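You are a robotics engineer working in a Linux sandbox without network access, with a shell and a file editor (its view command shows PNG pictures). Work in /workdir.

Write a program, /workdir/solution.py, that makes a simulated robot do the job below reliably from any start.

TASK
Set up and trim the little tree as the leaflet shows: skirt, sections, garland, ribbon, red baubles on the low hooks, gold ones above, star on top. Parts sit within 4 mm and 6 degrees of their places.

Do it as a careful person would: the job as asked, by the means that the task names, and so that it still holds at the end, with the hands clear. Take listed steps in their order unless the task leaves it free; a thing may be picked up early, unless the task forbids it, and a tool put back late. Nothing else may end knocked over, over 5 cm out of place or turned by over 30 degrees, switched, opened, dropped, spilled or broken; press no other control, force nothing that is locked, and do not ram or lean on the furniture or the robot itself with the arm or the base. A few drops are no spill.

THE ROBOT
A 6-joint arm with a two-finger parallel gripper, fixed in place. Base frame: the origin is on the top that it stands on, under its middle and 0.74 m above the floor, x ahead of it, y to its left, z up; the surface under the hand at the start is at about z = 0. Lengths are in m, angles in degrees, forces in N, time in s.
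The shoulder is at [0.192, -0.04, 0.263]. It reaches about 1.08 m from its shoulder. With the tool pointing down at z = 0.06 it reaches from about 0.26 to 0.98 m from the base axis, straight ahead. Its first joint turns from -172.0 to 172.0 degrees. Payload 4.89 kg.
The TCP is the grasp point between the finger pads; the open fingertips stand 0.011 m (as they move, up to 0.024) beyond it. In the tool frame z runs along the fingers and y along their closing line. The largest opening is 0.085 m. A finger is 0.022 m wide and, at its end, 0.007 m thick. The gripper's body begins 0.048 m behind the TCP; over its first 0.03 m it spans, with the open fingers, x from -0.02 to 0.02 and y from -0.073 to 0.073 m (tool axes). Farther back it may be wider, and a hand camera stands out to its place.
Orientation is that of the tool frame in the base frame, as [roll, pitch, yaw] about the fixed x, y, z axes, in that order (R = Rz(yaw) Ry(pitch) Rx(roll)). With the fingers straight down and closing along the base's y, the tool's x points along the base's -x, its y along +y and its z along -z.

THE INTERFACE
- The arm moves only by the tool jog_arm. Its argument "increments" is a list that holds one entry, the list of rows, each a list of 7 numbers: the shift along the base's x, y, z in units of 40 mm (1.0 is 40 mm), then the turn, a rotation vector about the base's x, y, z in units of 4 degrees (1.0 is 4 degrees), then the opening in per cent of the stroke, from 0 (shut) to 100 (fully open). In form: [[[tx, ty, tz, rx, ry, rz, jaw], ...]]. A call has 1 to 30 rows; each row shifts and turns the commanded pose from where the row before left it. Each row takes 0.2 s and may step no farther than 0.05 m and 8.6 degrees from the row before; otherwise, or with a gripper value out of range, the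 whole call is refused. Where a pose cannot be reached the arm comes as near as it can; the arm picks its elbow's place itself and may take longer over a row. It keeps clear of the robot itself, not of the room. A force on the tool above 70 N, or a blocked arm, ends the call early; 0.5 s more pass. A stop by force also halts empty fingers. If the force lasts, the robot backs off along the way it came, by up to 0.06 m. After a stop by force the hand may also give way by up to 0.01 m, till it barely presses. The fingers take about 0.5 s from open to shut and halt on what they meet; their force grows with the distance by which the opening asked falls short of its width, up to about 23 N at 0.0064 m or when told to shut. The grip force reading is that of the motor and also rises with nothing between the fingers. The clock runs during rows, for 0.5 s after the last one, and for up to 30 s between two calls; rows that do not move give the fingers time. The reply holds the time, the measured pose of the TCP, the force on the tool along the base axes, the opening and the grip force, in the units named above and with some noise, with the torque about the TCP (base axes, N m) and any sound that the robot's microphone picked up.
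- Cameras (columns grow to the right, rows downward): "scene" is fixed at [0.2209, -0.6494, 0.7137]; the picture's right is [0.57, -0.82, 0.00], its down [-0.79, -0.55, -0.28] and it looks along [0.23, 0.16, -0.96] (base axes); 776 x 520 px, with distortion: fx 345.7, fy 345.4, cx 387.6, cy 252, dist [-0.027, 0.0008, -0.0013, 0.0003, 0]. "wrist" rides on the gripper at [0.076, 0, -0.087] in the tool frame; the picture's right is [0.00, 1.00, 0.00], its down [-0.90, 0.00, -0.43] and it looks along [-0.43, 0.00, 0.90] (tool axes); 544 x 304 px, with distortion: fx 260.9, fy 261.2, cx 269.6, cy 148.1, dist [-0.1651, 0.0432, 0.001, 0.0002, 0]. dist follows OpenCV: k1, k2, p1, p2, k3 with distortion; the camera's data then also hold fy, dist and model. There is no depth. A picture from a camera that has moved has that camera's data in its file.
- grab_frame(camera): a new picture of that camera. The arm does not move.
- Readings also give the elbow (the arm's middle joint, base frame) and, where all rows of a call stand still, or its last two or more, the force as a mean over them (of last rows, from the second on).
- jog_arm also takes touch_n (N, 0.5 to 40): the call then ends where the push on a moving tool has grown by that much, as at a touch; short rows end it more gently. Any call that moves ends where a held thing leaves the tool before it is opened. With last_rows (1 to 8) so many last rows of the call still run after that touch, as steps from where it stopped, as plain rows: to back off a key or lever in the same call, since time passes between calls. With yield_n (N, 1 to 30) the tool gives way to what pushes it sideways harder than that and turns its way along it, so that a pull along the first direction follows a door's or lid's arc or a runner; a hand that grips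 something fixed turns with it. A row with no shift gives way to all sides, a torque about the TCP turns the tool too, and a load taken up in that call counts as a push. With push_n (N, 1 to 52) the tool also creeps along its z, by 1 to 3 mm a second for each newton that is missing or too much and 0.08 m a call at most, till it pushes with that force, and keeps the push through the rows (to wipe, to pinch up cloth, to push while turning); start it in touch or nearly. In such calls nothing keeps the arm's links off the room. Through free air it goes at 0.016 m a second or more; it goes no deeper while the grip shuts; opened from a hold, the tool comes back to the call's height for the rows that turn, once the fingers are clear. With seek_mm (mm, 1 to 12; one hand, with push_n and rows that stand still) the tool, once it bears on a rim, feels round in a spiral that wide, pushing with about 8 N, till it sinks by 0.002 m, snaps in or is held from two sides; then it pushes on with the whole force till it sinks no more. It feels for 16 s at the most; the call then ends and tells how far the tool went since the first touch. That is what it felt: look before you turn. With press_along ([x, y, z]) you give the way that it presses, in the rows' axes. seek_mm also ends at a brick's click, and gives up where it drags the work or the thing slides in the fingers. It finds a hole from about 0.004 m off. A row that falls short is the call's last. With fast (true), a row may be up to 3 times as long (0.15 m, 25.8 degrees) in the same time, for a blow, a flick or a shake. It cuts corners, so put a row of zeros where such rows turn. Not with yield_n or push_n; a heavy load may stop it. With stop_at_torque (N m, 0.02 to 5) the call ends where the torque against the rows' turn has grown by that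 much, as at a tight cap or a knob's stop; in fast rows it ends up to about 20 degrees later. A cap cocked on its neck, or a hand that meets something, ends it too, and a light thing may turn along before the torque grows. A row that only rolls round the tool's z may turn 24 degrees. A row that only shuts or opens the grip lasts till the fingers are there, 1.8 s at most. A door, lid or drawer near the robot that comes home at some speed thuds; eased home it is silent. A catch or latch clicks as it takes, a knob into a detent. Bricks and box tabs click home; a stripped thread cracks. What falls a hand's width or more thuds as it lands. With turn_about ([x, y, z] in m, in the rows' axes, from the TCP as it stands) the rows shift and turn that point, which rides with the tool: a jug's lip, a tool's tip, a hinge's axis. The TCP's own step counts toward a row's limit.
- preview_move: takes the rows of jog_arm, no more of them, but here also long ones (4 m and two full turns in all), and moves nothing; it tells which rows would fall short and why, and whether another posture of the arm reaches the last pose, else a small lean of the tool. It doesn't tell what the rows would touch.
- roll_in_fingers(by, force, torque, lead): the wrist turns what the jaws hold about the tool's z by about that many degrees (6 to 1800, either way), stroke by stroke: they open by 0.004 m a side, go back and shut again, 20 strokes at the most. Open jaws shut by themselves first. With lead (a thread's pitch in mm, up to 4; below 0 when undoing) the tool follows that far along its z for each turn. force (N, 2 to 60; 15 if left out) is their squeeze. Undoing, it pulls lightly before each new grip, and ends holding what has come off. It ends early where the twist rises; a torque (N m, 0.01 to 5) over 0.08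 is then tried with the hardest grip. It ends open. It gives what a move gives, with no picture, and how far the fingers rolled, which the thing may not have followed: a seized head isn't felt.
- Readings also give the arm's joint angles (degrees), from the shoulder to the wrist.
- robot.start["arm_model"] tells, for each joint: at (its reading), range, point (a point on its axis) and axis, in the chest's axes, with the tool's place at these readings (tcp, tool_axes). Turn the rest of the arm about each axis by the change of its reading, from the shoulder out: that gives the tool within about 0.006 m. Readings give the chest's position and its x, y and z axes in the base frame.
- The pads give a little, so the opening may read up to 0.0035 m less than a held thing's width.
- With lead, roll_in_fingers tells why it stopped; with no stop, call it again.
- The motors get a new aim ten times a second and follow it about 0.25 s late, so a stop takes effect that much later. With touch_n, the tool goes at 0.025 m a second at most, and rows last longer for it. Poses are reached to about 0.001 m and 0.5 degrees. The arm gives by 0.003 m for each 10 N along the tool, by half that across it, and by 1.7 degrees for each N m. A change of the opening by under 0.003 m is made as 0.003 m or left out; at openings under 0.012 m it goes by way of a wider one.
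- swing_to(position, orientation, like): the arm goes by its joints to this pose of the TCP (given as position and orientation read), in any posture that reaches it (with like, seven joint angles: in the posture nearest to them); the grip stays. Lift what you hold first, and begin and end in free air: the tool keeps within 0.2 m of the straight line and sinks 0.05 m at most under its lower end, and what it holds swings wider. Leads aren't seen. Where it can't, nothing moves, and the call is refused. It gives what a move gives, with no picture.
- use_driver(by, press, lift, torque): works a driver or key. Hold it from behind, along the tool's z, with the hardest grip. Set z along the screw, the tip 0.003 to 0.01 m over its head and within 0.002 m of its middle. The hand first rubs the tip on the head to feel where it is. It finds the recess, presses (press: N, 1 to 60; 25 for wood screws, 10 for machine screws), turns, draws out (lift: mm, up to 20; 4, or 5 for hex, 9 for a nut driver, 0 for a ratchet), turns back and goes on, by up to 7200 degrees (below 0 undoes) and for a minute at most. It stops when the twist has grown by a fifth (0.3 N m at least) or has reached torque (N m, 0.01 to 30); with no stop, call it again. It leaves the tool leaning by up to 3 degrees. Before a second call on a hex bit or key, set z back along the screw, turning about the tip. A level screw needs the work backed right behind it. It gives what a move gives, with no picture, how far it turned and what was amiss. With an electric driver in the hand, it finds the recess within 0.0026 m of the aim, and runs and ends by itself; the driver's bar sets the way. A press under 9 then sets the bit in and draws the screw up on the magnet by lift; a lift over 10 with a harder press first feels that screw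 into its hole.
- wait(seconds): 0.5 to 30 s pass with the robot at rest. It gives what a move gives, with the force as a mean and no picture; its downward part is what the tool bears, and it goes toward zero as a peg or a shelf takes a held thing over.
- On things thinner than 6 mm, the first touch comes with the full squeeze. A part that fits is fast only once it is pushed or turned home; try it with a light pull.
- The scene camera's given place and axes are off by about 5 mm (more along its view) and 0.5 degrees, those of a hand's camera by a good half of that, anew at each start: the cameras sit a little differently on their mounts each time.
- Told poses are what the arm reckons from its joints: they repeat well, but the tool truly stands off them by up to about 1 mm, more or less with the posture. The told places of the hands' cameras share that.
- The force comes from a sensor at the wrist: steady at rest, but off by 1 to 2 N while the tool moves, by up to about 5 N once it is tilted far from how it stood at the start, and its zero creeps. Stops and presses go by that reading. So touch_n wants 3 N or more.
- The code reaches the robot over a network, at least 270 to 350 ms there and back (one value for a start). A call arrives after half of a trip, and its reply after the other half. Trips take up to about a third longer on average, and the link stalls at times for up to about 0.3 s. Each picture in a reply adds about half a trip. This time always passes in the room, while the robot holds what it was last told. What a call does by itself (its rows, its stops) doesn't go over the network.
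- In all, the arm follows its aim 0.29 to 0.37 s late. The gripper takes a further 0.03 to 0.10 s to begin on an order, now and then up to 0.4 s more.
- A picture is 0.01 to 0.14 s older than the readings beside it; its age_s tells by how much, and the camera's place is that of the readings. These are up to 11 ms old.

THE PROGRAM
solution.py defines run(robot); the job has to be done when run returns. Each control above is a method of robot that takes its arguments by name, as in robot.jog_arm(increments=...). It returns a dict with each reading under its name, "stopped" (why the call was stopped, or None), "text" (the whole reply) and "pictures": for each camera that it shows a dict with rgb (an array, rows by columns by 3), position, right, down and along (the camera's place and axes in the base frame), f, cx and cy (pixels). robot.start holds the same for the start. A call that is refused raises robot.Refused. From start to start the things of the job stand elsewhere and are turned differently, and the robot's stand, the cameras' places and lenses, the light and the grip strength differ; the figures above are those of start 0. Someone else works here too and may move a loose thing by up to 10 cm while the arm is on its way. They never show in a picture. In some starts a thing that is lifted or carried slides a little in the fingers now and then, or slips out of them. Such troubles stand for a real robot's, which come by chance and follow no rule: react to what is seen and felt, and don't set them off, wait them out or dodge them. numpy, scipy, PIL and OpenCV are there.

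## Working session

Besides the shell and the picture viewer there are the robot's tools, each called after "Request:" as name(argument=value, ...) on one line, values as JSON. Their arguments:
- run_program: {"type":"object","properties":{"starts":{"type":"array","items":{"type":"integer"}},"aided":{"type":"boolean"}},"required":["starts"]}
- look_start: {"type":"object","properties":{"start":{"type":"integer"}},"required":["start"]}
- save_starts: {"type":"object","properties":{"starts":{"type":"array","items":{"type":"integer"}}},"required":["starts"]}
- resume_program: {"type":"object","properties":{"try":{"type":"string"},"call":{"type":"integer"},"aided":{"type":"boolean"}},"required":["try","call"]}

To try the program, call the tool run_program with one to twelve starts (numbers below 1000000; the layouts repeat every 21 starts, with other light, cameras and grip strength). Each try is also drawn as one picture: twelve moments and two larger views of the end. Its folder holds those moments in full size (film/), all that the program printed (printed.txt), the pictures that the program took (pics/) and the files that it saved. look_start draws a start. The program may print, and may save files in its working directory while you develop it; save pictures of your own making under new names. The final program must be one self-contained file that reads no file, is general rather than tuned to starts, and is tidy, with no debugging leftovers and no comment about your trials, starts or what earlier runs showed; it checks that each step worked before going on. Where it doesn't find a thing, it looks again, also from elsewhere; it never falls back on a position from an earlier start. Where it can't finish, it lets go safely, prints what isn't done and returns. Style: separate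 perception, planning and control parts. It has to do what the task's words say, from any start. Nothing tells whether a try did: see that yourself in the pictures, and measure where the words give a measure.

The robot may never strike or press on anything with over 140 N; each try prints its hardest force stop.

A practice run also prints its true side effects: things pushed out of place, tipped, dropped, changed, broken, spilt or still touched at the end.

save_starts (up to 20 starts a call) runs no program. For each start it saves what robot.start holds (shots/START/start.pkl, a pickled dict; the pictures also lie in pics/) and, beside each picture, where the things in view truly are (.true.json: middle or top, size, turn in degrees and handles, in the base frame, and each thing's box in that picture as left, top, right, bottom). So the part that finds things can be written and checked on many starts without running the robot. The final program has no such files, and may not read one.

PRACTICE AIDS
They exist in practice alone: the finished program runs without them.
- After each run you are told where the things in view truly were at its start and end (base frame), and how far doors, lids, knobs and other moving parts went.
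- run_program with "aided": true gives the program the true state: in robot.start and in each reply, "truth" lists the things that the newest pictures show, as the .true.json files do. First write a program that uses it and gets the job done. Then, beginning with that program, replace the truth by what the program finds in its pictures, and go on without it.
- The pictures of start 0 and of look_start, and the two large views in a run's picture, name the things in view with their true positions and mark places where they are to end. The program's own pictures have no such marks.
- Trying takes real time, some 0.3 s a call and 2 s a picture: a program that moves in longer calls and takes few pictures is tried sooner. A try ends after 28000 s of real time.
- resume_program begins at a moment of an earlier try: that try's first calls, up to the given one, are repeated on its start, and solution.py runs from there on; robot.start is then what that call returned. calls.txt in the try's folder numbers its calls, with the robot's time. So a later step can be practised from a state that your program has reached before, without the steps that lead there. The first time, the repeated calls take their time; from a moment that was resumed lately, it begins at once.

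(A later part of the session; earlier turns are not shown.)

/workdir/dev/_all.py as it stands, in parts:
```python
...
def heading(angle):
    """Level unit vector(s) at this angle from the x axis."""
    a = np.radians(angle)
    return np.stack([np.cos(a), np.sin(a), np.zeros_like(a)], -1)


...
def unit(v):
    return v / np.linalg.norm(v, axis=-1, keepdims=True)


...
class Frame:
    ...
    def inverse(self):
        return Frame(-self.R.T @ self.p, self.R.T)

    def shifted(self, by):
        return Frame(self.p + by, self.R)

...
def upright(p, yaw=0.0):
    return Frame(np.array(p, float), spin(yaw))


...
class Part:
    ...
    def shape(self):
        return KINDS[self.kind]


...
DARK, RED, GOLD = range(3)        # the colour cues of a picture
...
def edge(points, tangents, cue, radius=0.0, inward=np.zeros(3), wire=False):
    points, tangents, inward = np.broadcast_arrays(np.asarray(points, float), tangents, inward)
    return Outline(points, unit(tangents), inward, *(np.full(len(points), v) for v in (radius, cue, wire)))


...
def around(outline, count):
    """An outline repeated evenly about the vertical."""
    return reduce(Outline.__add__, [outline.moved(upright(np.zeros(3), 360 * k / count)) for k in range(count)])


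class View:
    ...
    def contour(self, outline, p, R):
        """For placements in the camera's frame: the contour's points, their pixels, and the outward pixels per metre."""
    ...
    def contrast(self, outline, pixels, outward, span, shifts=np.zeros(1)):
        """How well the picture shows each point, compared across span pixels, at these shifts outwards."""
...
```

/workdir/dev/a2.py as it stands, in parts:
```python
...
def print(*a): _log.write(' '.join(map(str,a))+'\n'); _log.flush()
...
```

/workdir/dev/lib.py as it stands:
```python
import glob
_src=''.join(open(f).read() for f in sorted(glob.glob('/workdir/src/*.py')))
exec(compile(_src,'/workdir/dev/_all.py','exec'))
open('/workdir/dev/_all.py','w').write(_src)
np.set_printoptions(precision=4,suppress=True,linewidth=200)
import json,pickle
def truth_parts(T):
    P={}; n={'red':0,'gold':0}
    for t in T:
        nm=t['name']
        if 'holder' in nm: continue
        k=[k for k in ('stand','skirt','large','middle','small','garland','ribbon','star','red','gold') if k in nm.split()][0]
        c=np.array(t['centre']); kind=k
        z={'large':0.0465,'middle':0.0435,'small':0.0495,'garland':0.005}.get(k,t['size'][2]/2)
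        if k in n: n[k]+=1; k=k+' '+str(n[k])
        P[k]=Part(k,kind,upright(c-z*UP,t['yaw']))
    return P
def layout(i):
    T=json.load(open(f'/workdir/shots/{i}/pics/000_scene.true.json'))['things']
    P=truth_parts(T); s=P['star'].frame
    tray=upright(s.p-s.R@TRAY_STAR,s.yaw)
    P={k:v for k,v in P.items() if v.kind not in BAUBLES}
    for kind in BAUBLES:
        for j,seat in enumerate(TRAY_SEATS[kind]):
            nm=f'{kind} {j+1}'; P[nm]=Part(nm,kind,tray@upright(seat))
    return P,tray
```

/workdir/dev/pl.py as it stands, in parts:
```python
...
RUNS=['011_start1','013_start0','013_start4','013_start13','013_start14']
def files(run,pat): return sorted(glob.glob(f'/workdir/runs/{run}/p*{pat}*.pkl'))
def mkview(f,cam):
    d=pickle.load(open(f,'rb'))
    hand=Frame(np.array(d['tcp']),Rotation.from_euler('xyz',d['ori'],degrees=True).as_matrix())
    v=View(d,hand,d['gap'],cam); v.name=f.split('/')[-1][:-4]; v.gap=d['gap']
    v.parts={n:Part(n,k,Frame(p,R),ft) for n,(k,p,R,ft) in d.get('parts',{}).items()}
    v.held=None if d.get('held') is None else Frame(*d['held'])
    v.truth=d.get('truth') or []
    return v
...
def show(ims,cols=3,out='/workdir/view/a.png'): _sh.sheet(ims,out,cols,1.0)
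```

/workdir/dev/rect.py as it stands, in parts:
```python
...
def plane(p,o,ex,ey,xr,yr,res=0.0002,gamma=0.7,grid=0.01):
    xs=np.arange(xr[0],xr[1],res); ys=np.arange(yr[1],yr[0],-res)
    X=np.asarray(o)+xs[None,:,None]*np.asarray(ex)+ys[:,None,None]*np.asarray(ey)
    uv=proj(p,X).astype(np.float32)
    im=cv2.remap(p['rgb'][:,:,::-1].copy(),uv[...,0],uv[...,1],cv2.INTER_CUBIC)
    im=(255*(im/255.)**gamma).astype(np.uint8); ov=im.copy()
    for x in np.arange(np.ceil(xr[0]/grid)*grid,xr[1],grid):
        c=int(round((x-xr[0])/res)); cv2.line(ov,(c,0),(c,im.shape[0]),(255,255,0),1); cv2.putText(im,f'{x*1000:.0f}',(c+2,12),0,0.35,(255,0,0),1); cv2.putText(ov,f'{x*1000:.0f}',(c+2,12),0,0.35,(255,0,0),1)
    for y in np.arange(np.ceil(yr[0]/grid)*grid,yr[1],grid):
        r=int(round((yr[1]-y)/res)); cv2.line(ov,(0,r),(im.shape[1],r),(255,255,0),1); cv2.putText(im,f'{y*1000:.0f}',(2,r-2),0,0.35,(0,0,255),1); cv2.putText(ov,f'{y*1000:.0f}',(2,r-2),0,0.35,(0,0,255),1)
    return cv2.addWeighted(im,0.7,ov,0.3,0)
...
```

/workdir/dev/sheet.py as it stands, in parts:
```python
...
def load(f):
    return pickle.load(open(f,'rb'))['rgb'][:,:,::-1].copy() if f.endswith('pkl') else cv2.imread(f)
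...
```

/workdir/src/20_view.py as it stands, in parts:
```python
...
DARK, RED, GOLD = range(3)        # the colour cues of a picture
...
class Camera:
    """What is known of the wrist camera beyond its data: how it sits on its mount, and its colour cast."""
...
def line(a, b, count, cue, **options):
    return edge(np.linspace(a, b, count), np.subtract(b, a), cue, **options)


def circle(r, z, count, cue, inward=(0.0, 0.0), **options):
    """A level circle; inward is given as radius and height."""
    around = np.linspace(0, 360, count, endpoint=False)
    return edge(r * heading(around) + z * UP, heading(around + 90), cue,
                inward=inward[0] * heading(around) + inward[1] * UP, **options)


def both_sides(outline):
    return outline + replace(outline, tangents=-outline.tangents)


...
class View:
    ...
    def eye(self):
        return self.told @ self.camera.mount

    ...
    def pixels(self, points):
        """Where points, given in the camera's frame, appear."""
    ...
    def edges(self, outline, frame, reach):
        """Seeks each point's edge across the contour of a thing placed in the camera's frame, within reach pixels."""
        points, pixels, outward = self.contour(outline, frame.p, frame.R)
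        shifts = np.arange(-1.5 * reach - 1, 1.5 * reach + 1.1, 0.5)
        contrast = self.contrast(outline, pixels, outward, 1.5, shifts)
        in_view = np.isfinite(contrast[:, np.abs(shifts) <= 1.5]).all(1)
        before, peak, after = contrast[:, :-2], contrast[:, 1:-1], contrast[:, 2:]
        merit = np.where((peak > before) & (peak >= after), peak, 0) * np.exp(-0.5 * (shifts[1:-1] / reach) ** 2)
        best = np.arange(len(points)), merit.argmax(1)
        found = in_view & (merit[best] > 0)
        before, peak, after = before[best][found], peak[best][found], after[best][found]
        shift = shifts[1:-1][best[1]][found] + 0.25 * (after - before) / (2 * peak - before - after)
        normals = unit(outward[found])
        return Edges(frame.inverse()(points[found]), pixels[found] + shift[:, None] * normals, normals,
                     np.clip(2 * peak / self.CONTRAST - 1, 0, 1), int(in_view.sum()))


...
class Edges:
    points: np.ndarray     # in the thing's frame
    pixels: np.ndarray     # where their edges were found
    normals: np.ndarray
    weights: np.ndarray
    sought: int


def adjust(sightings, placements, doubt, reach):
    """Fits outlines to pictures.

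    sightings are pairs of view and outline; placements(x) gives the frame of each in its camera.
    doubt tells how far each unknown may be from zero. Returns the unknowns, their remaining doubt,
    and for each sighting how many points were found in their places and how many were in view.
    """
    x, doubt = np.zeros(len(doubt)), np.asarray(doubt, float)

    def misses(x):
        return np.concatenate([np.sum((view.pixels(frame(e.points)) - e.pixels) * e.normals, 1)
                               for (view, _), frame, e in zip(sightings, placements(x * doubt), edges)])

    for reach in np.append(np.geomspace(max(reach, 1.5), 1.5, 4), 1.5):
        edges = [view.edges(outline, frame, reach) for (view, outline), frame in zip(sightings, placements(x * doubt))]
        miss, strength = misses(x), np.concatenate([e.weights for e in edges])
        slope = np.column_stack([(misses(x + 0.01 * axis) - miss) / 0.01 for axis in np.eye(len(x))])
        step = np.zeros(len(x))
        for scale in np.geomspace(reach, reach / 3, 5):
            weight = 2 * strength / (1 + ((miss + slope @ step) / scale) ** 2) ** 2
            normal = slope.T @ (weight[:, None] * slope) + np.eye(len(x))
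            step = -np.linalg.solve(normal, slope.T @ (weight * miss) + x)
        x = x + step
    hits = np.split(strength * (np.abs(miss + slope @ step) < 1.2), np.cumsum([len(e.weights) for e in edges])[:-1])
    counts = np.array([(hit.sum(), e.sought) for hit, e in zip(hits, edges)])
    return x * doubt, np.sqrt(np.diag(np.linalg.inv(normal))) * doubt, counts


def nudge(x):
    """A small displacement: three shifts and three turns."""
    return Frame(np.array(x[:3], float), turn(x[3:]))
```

View /workdir/view/a.png

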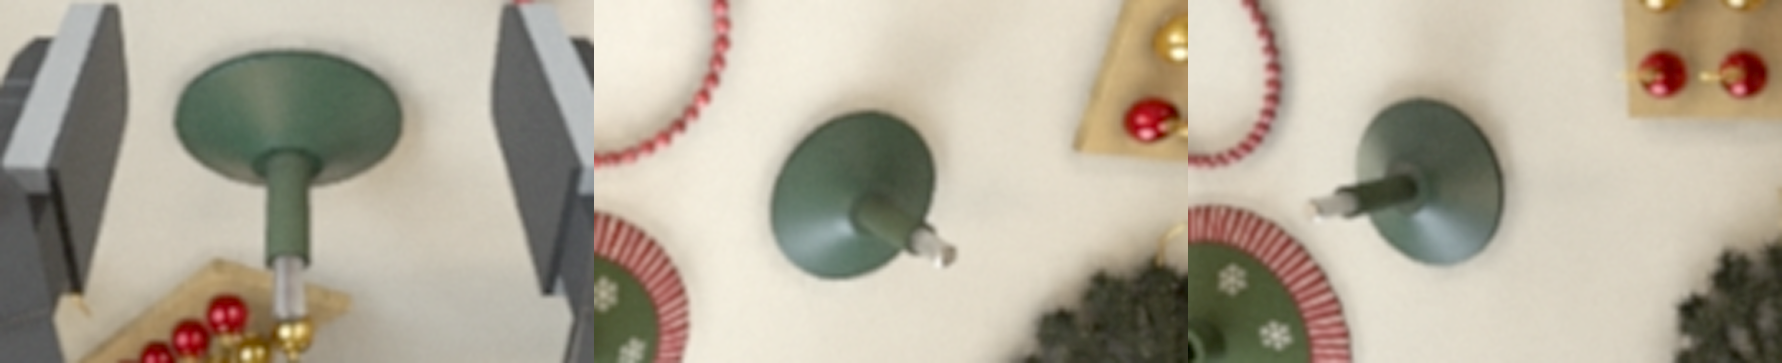

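```bash
cd /workdir && python3 - <<'EOF'
s=open('/workdir/src/20_view.py').read()
s=s.replace('''                     np.clip(2 * peak / self.CONTRAST - 1, 0, 1), int(in_view.sum()))''','''                     np.clip(2 * peak / self.CONTRAST - 1, 0, 1),
                     (np.eye(3)[outline.cue] * ~outline.wire[:, None])[found], int(in_view.sum()))''')
s=s.replace('''    weights: np.ndarray
    sought: int''','''    weights: np.ndarray
    bleeds: np.ndarray     # marks the cue whose bleeding across edges shifts them
    sought: int''')
s=s.replace('''    x, doubt = np.zeros(len(doubt)), np.asarray(doubt, float)

    def misses(x):
        return np.concatenate([np.sum((view.pixels(frame(e.points)) - e.pixels) * e.normals, 1)
                               for (view, _), frame, e in zip(sightings, placements(x * doubt), edges)])
''','''    n, bleeding = len(doubt), 0.5
    x = np.zeros(n + 3)

    def misses(x):
        return np.concatenate([np.sum((view.pixels(frame(e.points)) - e.pixels) * e.normals, 1) + e.bleeds @ x[n:] * bleeding
                               for (view, _), frame, e in zip(sightings, placements(x[:n] * doubt), edges)])
''')
s=s.replace("zip(sightings, placements(x * doubt))]","zip(sightings, placements(x[:n] * doubt))]")
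s=s.replace("return x * doubt, np.sqrt(np.diag(np.linalg.inv(normal))) * doubt, counts","return x[:n] * doubt, np.sqrt(np.diag(np.linalg.inv(normal)))[:n] * doubt, counts")
open('/workdir/src/20_view.py','w').write(s)
EOF
cat > dev/t.py <<'EOF'
exec(open('/workdir/dev/pl.py').read())
def O(kind):
    if kind=='stand': return circle(0.0518,0.005,60,DARK,(-1,0))
    if kind=='skirt': return circle(0.064,0.0115,60,DARK,(-1,0))
    if kind=='garland': return both_sides(circle(0.064,0.005,50,RED,radius=0.0043))
M={}
for run in RUNS:
    cam=Camera(); V=[mkview(f,cam) for f in files(run,'00[1-3]')+files(run,'calib')]
    P=V[-1].parts
    for kinds,views in ((['skirt'],V),(['garland'],V),(['stand'],V)):
        S=[(v,k) for v in views for k in kinds]
        def pl(x):
            m=nudge(x[:6])
            return [(v.told@m).inverse()@P[k].frame.shifted(np.append(x[6+2*kinds.index(k):][:2],0)) for v,k in S]
        x,sd,c=adjust([(v,O(k)) for v,k in S],pl,np.array([0.003]*3+[0.5]*3+[0.005]*2*len(kinds)),6)
        print(run,kinds[0],len(kinds),np.round(x[:3]*1000,1),np.round(x[3:6],2),np.round(x[6:]*1000,1),'%.2f'%(c[:,0].sum()/c[:,1].sum()))
    M[run]=(x[:6],np.append(x[6:8],0))
pickle.dump(M,open('dev/mounts.pkl','wb'))
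EOF
python3 dev/t.py
cat >> dev/pl.py <<'EOF'
MOUNTS=pickle.load(open('/workdir/dev/mounts.pkl','rb'))
_cams={}
def camera(run):
    if run not in _cams:
        c=_cams[run]=Camera(nudge(MOUNTS[run][0])); mkview(files(run,'002')[0],c)
    return _cams[run]
def views(run,*pats): return [mkview(f,camera(run)) for p in pats for f in files(run,p)]
def rectify(v,frame,ex,ey,o,xr,yr,res=0.0004,gamma=0.7,grid=0.02,zf=None):
    xs=np.arange(xr[0],xr[1],res); ys=np.arange(yr[1],yr[0],-res)
    X=np.asarray(o)+xs[None,:,None]*np.asarray(ex)+ys[:,None,None]*np.asarray(ey)
    if zf: X[...,2]=zf(np.hypot(X[...,0],X[...,1]))
    uv=v.pixels((v.eye.inverse()@frame)(X)).astype(np.float32)
    im=cv2.remap(v.data['rgb'][:,:,::-1].copy(),uv[...,0],uv[...,1],cv2.INTER_CUBIC)
    im=(255*(im/255.)**gamma).astype(np.uint8); ov=im.copy()
    for x in np.arange(np.ceil(xr[0]/grid)*grid,xr[1],grid):
        c=int(round((x-xr[0])/res)); cv2.line(ov,(c,0),(c,im.shape[0]),(255,255,0),1)
        for i in (im,ov): cv2.putText(i,f'{x*1000:.0f}',(c+2,12),0,0.35,(255,0,0),1)
    for y in np.arange(np.ceil(yr[0]/grid)*grid,yr[1],grid):
        r=int(round((yr[1]-y)/res)); cv2.line(ov,(0,r),(im.shape[1],r),(255,255,0),1)
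        for i in (im,ov): cv2.putText(i,f'{y*1000:.0f}',(2,r-2),0,0.35,(0,0,255),1)
    return cv2.addWeighted(im,0.75,ov,0.25,0)
EOF
cat > dev/t2.py <<'EOF'
exec(open('/workdir/dev/pl.py').read())
ims=[]
for run in (RUNS[0],RUNS[1]):
  for k,R,res in (('large',0.145,0.0005),('middle',0.116,0.0004),('small',0.0725,0.00025)):
    v=views(run,k+'_far')[0]
    ims.append(rectify(v,v.parts[k].frame,[1,0,0],[0,1,0],[0,0,0.010],(-R,R),(-R,R),res,0.55))
show(ims)
EOF
python3 dev/t2.py
```

```text
011_start1 skirt 1 [-1.4 -0.9 -4.7] [-0.34 -0.2  -0.07] [-1.3 -0.5] 0.99
011_start1 garland 1 [-1.  -1.5 -4.5] [-0.43 -0.29 -0.05] [-1.7 -1.3] 0.95
011_start1 stand 1 [-1.3 -1.4 -4.7] [-0.39 -0.21 -0.06] [-1.  0.] 0.96
013_start0 skirt 1 [-1.9  0.6  4.1] [ 0.22 -0.15 -0.29] [-1.4 -0.1] 0.99
013_start0 garland 1 [-2.  -0.3  3.6] [ 0.08 -0.16 -0.28] [-1.2 -0. ] 0.98
013_start0 stand 1 [-1.8  0.3  3.3] [ 0.18 -0.16 -0.27] [-1. -0.] 0.92
013_start4 skirt 1 [ 0.8 -0.9 -4.2] [ 0.07 -0.01  0.15] [-0.5 -1.5] 1.00
013_start4 garland 1 [ 1.  -0.4 -3.9] [ 0.15 -0.05  0.15] [-0.4 -1.2] 0.99
013_start4 stand 1 [ 0.8 -1.2 -4. ] [ 0.03 -0.02  0.18] [ 0.1 -1. ] 0.94
013_start13 skirt 1 [ 1.7  0.8 -3.9] [-0.27 -0.33  0.01] [ 2. -1.] 1.00
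013_start13 garland 1 [ 2.3  1.7 -4.1] [-0.15 -0.43  0.07] [ 1.  -1.4] 0.93
013_start13 stand 1 [ 1.4  1.2 -4.8] [-0.23 -0.35  0.11] [ 1.4 -1.5] 0.96
013_start14 skirt 1 [-1.2 -0.5  3.1] [-0.38 -0.2  -0.36] [ 1.  -0.1] 0.99
013_start14 garland 1 [-1.  -0.9  2.9] [-0.44 -0.27 -0.35] [ 1.3 -0.7] 0.91
013_start14 stand 1 [-1.2 -0.8  2.3] [-0.42 -0.21 -0.3 ] [0.7 0. ] 0.96
```

View /workdir/view/a.png

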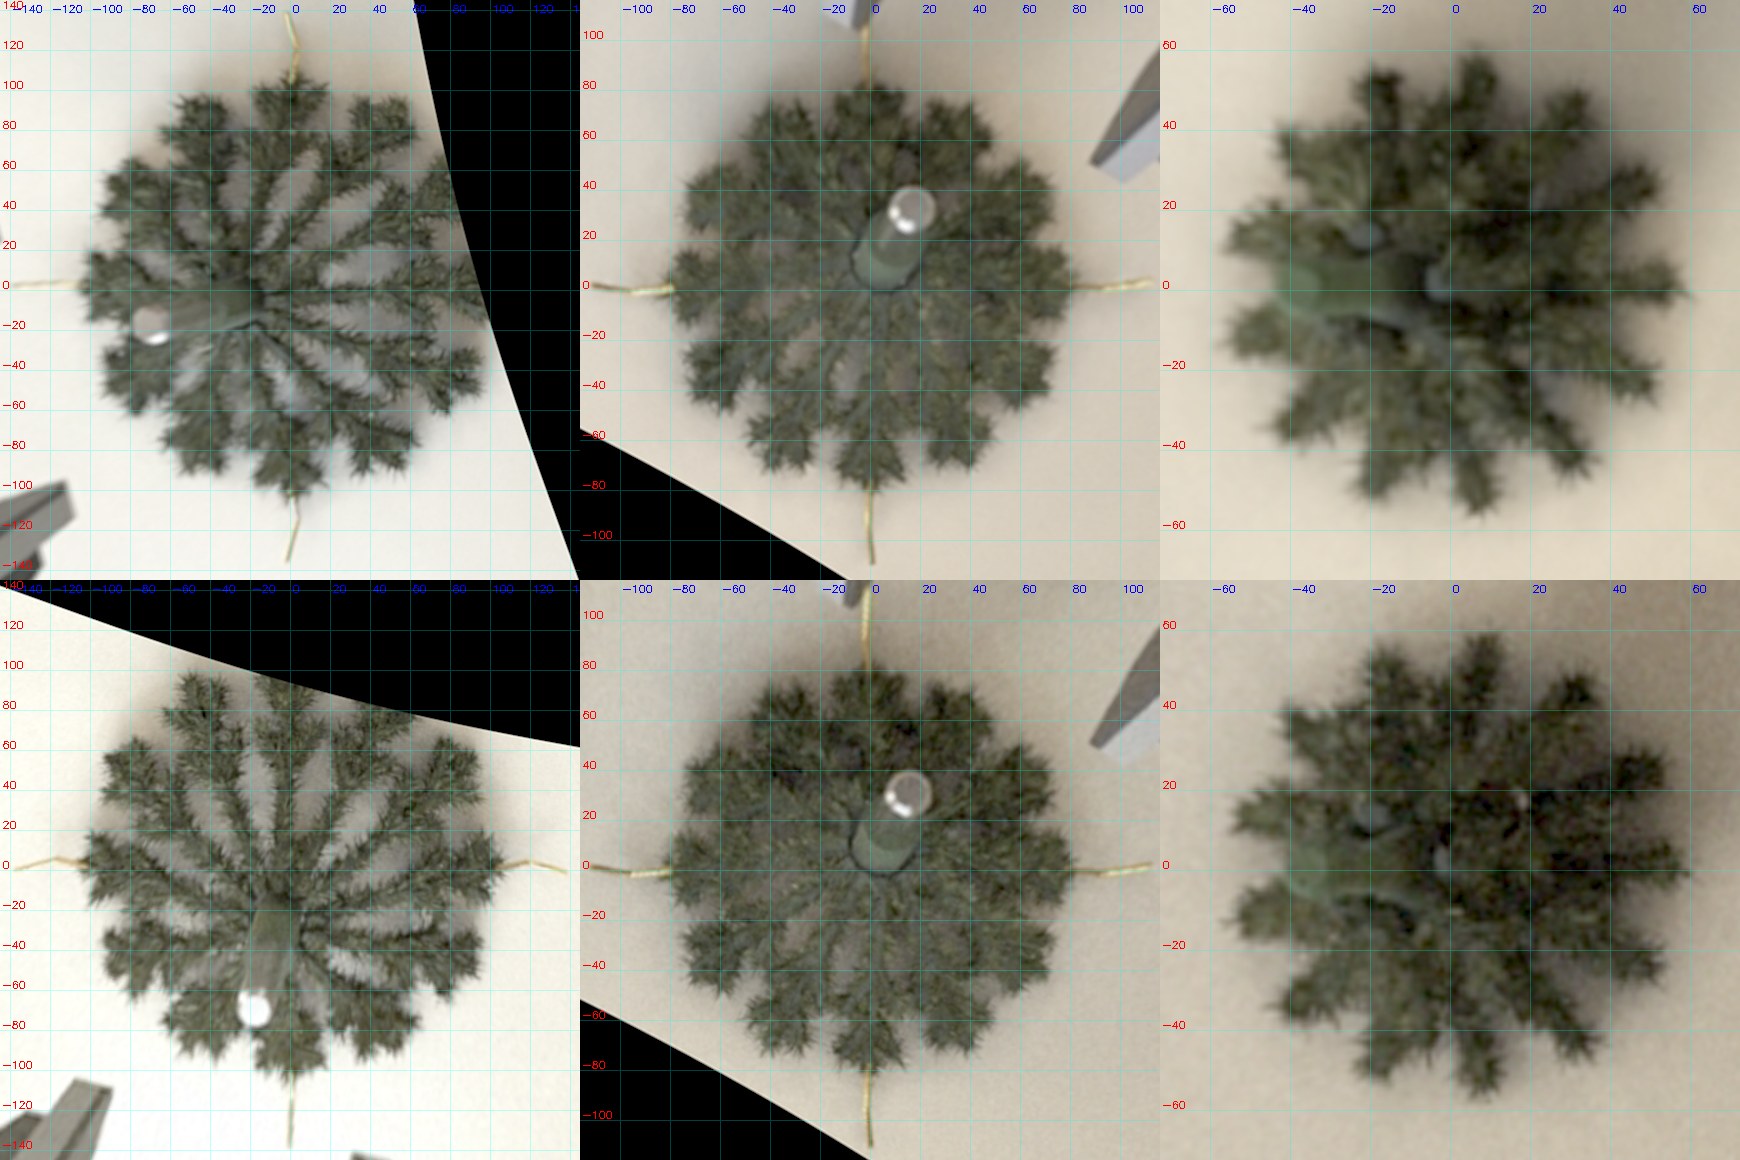

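```bash
cd /workdir && cat > dev/geo.py <<'EOF'
exec(open('/workdir/dev/pl.py').read())
def fitpose(vs,o,f,doubt,reach=4):
    x,sd,c=adjust([(v,o) for v in vs],lambda x:[v.eye.inverse()@f@nudge(x) for v in vs],np.array(doubt),reach)
    return f@nudge(x),x,sd,c
FLAT=[0.004,0.004,1e-5,1e-3,1e-3,3]
def learn(build,g0,data,doubt=FLAT,rounds=3,extra=None,step=1.5):
    g=np.array(g0,float)
    for it in range(rounds):
        o=build(g*1e-3); o=o if extra is None else o+extra
        F=[fitpose(vs,o,f,doubt)[0] for vs,f in data]
        def cost(g):
            o=build(g*1e-3); t=0;n=0
            for (vs,_),f in zip(data,F):
                for v in vs:
                    h=v.eye.inverse()@f; _,px,out=v.contour(o,h.p,h.R); c=v.contrast(o,px,out,1.5)
                    t+=np.nansum(np.tanh(c/0.25)); n+=np.isfinite(c).sum()
            return -t/n
        r=optimize.minimize(cost,g,method='Nelder-Mead',options=dict(initial_simplex=np.vstack([g,g+step*np.eye(len(g))]),xatol=0.05,fatol=1e-4,maxfev=300))
        g=r.x
    print(np.round(g,1),'%.3f'%r.fun); return g
EOF
cat > dev/t.py <<'EOF'
exec(open('/workdir/dev/geo.py').read())
for k,rn in (('large',120.6),('middle',95.6)):
    data=[(views(r,k+'_far',k+'_pre'),views(r,k+'_pre')[-1].parts[k].frame) for r in RUNS if r not in ('013_start0','013_start13') or 1]
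    data=[(vs[-2:],f) for vs,f in data]
    def hooks(g):
        a=np.array([rn*1e-3-0.011,0,g[0]]); n=np.array([g[1],0,g[2]]); t=np.array([rn*1e-3+0.014,0,g[3]])
        return around(line(a,n+(a-n)*0.1,4,GOLD,radius=0.0012,wire=True)+line(n+(t-n)*0.1,t,6,GOLD,radius=0.0012,wire=True),4)
    g=learn(hooks,[10,rn,5,14],data); H=hooks(g*1e-3)
    def paws(g):
        return around(edge([[g[0],0,g[1]]],heading(np.array([60.,90,120])),DARK,g[2])+edge([[g[3],g[4],g[5]]],heading(np.array([130.,160,190])),DARK,g[2])+edge([[g[3],-g[4],g[5]]],heading(np.array([50.,20,-10])),DARK,g[2]),12)
    g=learn(paws,[rn-19,8,6,rn-27,11,12],data,extra=H,rounds=2); Pw=paws(g*1e-3)
    for vs,f in data:
        for o in (H,Pw):
            out=[]
            for w in ([vs[0]],[vs[1]],vs):
                _,x,sd,c=fitpose(w,o,f,FLAT); out.append('%5.1f %5.1f %4.1f (%.0f/%d)'%(*(f.R@x[:3]*1000)[:2],x[5],*c.sum(0)))
            print('   ',k,' | '.join(out))
k='small'
data=[(views(r,k+'_far',k+'_pre')[-2:],views(r,k+'_pre')[-1].parts[k].frame) for r in RUNS]
def tips(g):
    tip=np.array([g[0],0,g[1]]); back=np.array([-0.010,0,g[3]])
    return around(edge([tip],heading(np.array([50.,90,130])),DARK,g[2])+both_sides(line(tip,tip+back,2,DARK,radius=g[2])),13)
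g=learn(tips,[50,8,5.5,10],data); o=tips(g*1e-3)
for vs,f in data:
    out=[]
    for w in ([vs[0]],[vs[1]],vs):
        _,x,sd,c=fitpose(w,o,f,FLAT); out.append('%5.1f %5.1f %4.1f (%.0f/%d)'%(*(f.R@x[:3]*1000)[:2],x[5],*c.sum(0)))
    print('   ',k,' | '.join(out))
EOF
python3 dev/t.py
```

```text
[  7.8 121.1   4.6  14.4] -0.288
[98.8  8.8  2.8 96.8 12.7 10.5] -0.068
    large  -1.5   0.4 -0.1 (9/30) |  -2.1   0.6 -0.1 (18/30) |  -2.2   0.5 -0.1 (27/60)
    large  -2.4   0.0 -0.2 (11/94) |  -3.3  -1.9  0.2 (10/81) |  -2.9  -1.1  0.1 (22/175)
    large  -4.0  -2.4  0.7 (25/30) |  -2.5  -0.1  0.3 (24/30) |  -2.6  -0.2  0.2 (37/60)
    large  -0.9  -1.7  1.4 (9/84) |  -2.3  -0.8  0.1 (16/84) |  -2.3  -0.9  0.1 (24/168)
    large  -0.1   0.1  0.1 (16/30) |  -0.5  -0.3  0.1 (22/30) |  -0.6  -0.2  0.2 (38/60)
    large   0.3  -0.7  0.1 (12/99) |   0.8  -0.7  0.0 (11/80) |   0.7  -0.7  0.0 (21/179)
    large   0.4   0.1  0.1 (14/30) |   0.5  -0.4  0.1 (22/30) |   0.5  -0.2  0.1 (36/60)
    large   0.3  -0.5 -0.1 (12/99) |  -0.5  -0.7 -0.2 (11/76) |   0.1  -0.5 -0.1 (24/175)
    large   0.9   0.4  0.4 (19/29) |   0.7   0.4  0.4 (21/25) |   0.8   0.4  0.4 (40/54)
    large   1.1  -0.7  0.8 (18/90) |   1.9   0.5  0.5 (11/84) |   1.5   0.9  0.7 (25/174)
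[ 7.7 98.1  5.  14.5] -0.354
[73.3 11.   8.  69.5 10.1 10.4] -0.013
    middle  -1.4  -0.5  0.3 (18/33) |  -1.6  -0.8  0.4 (25/30) |  -1.6  -0.7  0.4 (44/63)
    middle  -6.6   1.5 -0.0 (4/108) |  -1.8   1.1  2.8 (8/99) |  -6.1   0.8  2.3 (8/205)
    middle  -0.2  -0.8  0.1 (26/34) |  -0.6  -0.5  0.0 (25/28) |  -0.4  -0.7  0.1 (51/62)
    middle  -4.3   0.3  0.9 (7/108) |   0.9   0.0 -0.5 (9/103) |  -2.8  -1.0 -2.2 (13/208)
    middle   0.5  -0.5 -0.2 (20/37) |   0.4  -0.4 -0.1 (29/34) |   0.4  -0.5 -0.2 (49/71)
    middle  -1.8   1.1 -0.6 (2/108) |   1.5   0.0 -1.5 (8/102) |  -1.2  -1.6  0.4 (10/209)
    middle   0.9  -0.2  0.1 (23/32) |   0.4  -0.6  0.1 (29/29) |   0.5  -0.5  0.1 (52/61)
    middle  -0.5   1.7  3.0 (5/108) |   1.2   2.5  2.3 (6/99) |  -0.1  -0.2  4.8 (15/204)
    middle  -1.9   4.4 -1.6 (17/34) |   1.0   0.1  0.2 (31/33) |   1.0   0.2  0.2 (38/69)
    middle  -0.4   0.3 -1.7 (11/90) |   1.0  -1.5  0.6 (8/90) |  -0.9   0.5 -1.4 (15/181)
[54.  10.8  4.9  3.2] -0.292
    small  -1.1   0.9  0.3 (37/91) |  -1.8   0.9  0.6 (27/91) |  -1.5   0.7  0.5 (62/182)
    small  -1.6   1.9  0.0 (36/91) |  -0.3   1.7 -0.5 (25/91) |  -1.7   2.1  0.1 (61/182)
    small  -0.3   0.7  0.2 (44/91) |  -0.6   1.7  0.4 (30/91) |  -0.1   0.5  0.2 (73/182)
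    small   1.8  -0.1  0.5 (43/91) |   1.4  -0.8  0.5 (39/91) |   1.7  -0.4  0.5 (79/182)
    small   2.1  -0.1  0.6 (44/91) |   1.7  -0.4  0.4 (37/91) |   1.9  -0.2  0.4 (79/182)
```

```bash
cd /workdir && cat > dev/t2.py <<'EOF'
exec(open('/workdir/dev/pl.py').read())
ims=[]
for k,r0 in (('large',0.095),('middle',0.07)):
  C=[]
  for run in RUNS:
    for v in views(run,'garland_far','garland_pre','ribbon_low','ribbon_done','red?_pre','red?_held','gold?_pre','gold?_far'):
        p=v.parts[k]
        if not p.fitted: continue
        t=[t for t in v.truth if k in t['name']]
        if not t: continue
        f=upright(p.frame.p+MOUNTS[run][1],t[0]['yaw'])
        for j in range(4):
            g=f@upright([0,0,0],90*j); n=g([r0+0.025,0,0.005]); d=n-v.eye.p; px=v.pixels(v.eye.inverse()(n))
            if 30<px[0]<514 and 20<px[1]<280 and np.isfinite(v.cues[0,int(px[1]),int(px[0])]) and v.eye.inverse()(n)[2]>0:
                C.append((abs(unit(d)@g.R[:,1])/np.linalg.norm(d),v,g))
  C.sort(key=lambda c:-c[0])
  for s,v,g in C[:12:2]: ims.append(rectify(v,g,[1,0,0],[0,0,1],[0,0,0],(r0,r0+0.05),(-0.012,0.024),0.0001,0.7,0.005))
show(ims)
EOF
python3 dev/t2.py
```

```text
(no output)
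```

View /workdir/view/a.png

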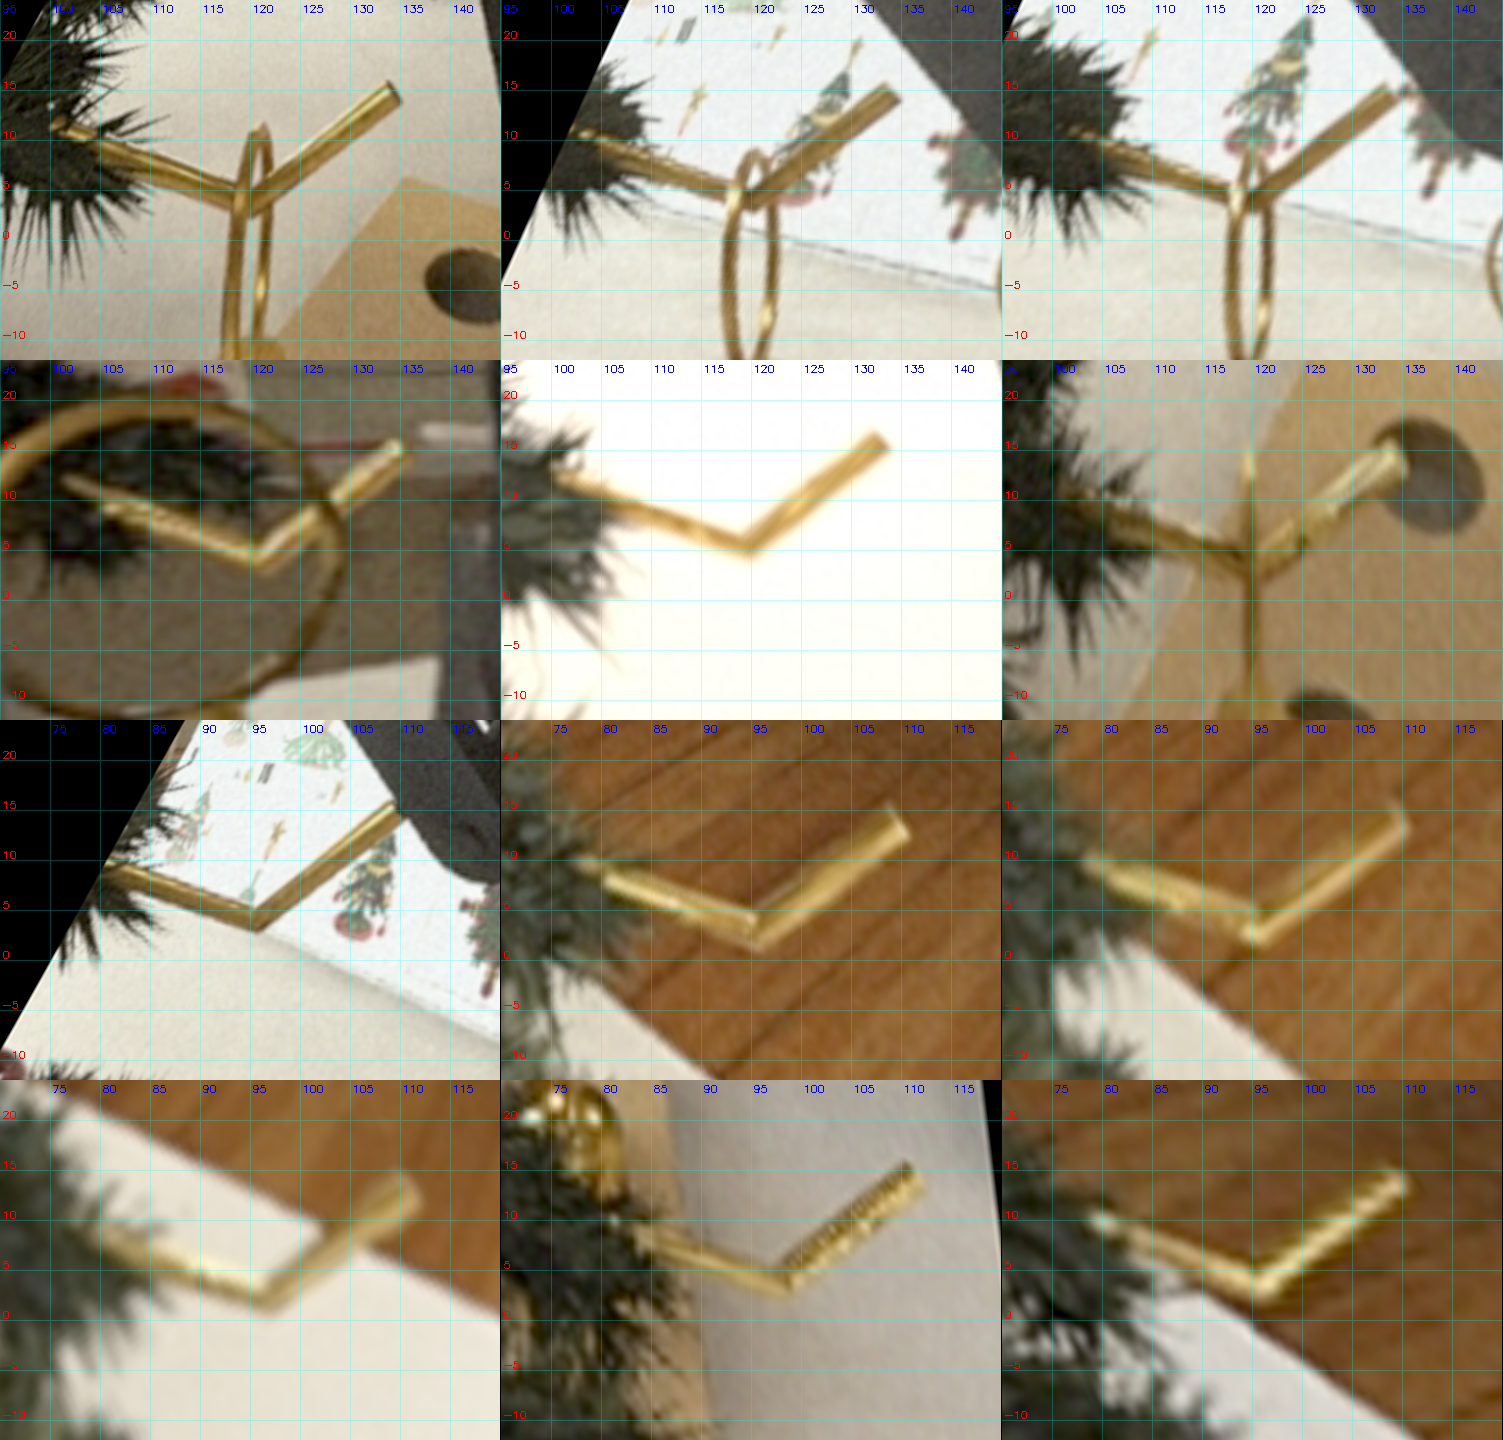

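```bash
cd /workdir && cat > dev/t2.py <<'EOF'
exec(open('/workdir/dev/pl.py').read())
ims=[]
def best(k,pats,n,c,axis=1,skip=2):
  C=[]
  for run in RUNS:
    for v in views(run,*pats):
        p=v.parts[k]
        if p.fitted: continue
        g=p.frame.shifted(MOUNTS[run][1]); q=g(c); d=q-v.eye.p; px=v.pixels(v.eye.inverse()(q))
        if 50<px[0]<494 and 30<px[1]<230 and np.isfinite(v.cues[0,int(px[1]),int(px[0])]) and v.eye.inverse()(q)[2]>0:
            C.append((abs(unit(d)@g.R[:,axis])/np.linalg.norm(d),v,g))
  C.sort(key=lambda c:-c[0]); return C[:n*skip:skip]
for s,v,g in best('star',['gold?_pre','gold?_far','red?_pre','ribbon_far','ribbon_pre'],3,[0,0,0.04]):
    ims.append(rectify(v,g,[1,0,0],[0,0,1],[0,0,0],(-0.04,0.04),(-0.012,0.085),0.00016,0.7,0.005))
for s,v,g in best('gold3',['gold?_pre','red?_pre'],3,[0,0,0.03]):
    ims.append(rectify(v,g,[1,0,0],[0,0,1],[0,0,0],(-0.025,0.025),(-0.005,0.06),0.0001,0.7,0.005))
show(ims)
EOF
python3 dev/t2.py
```

```text
(no output)
```

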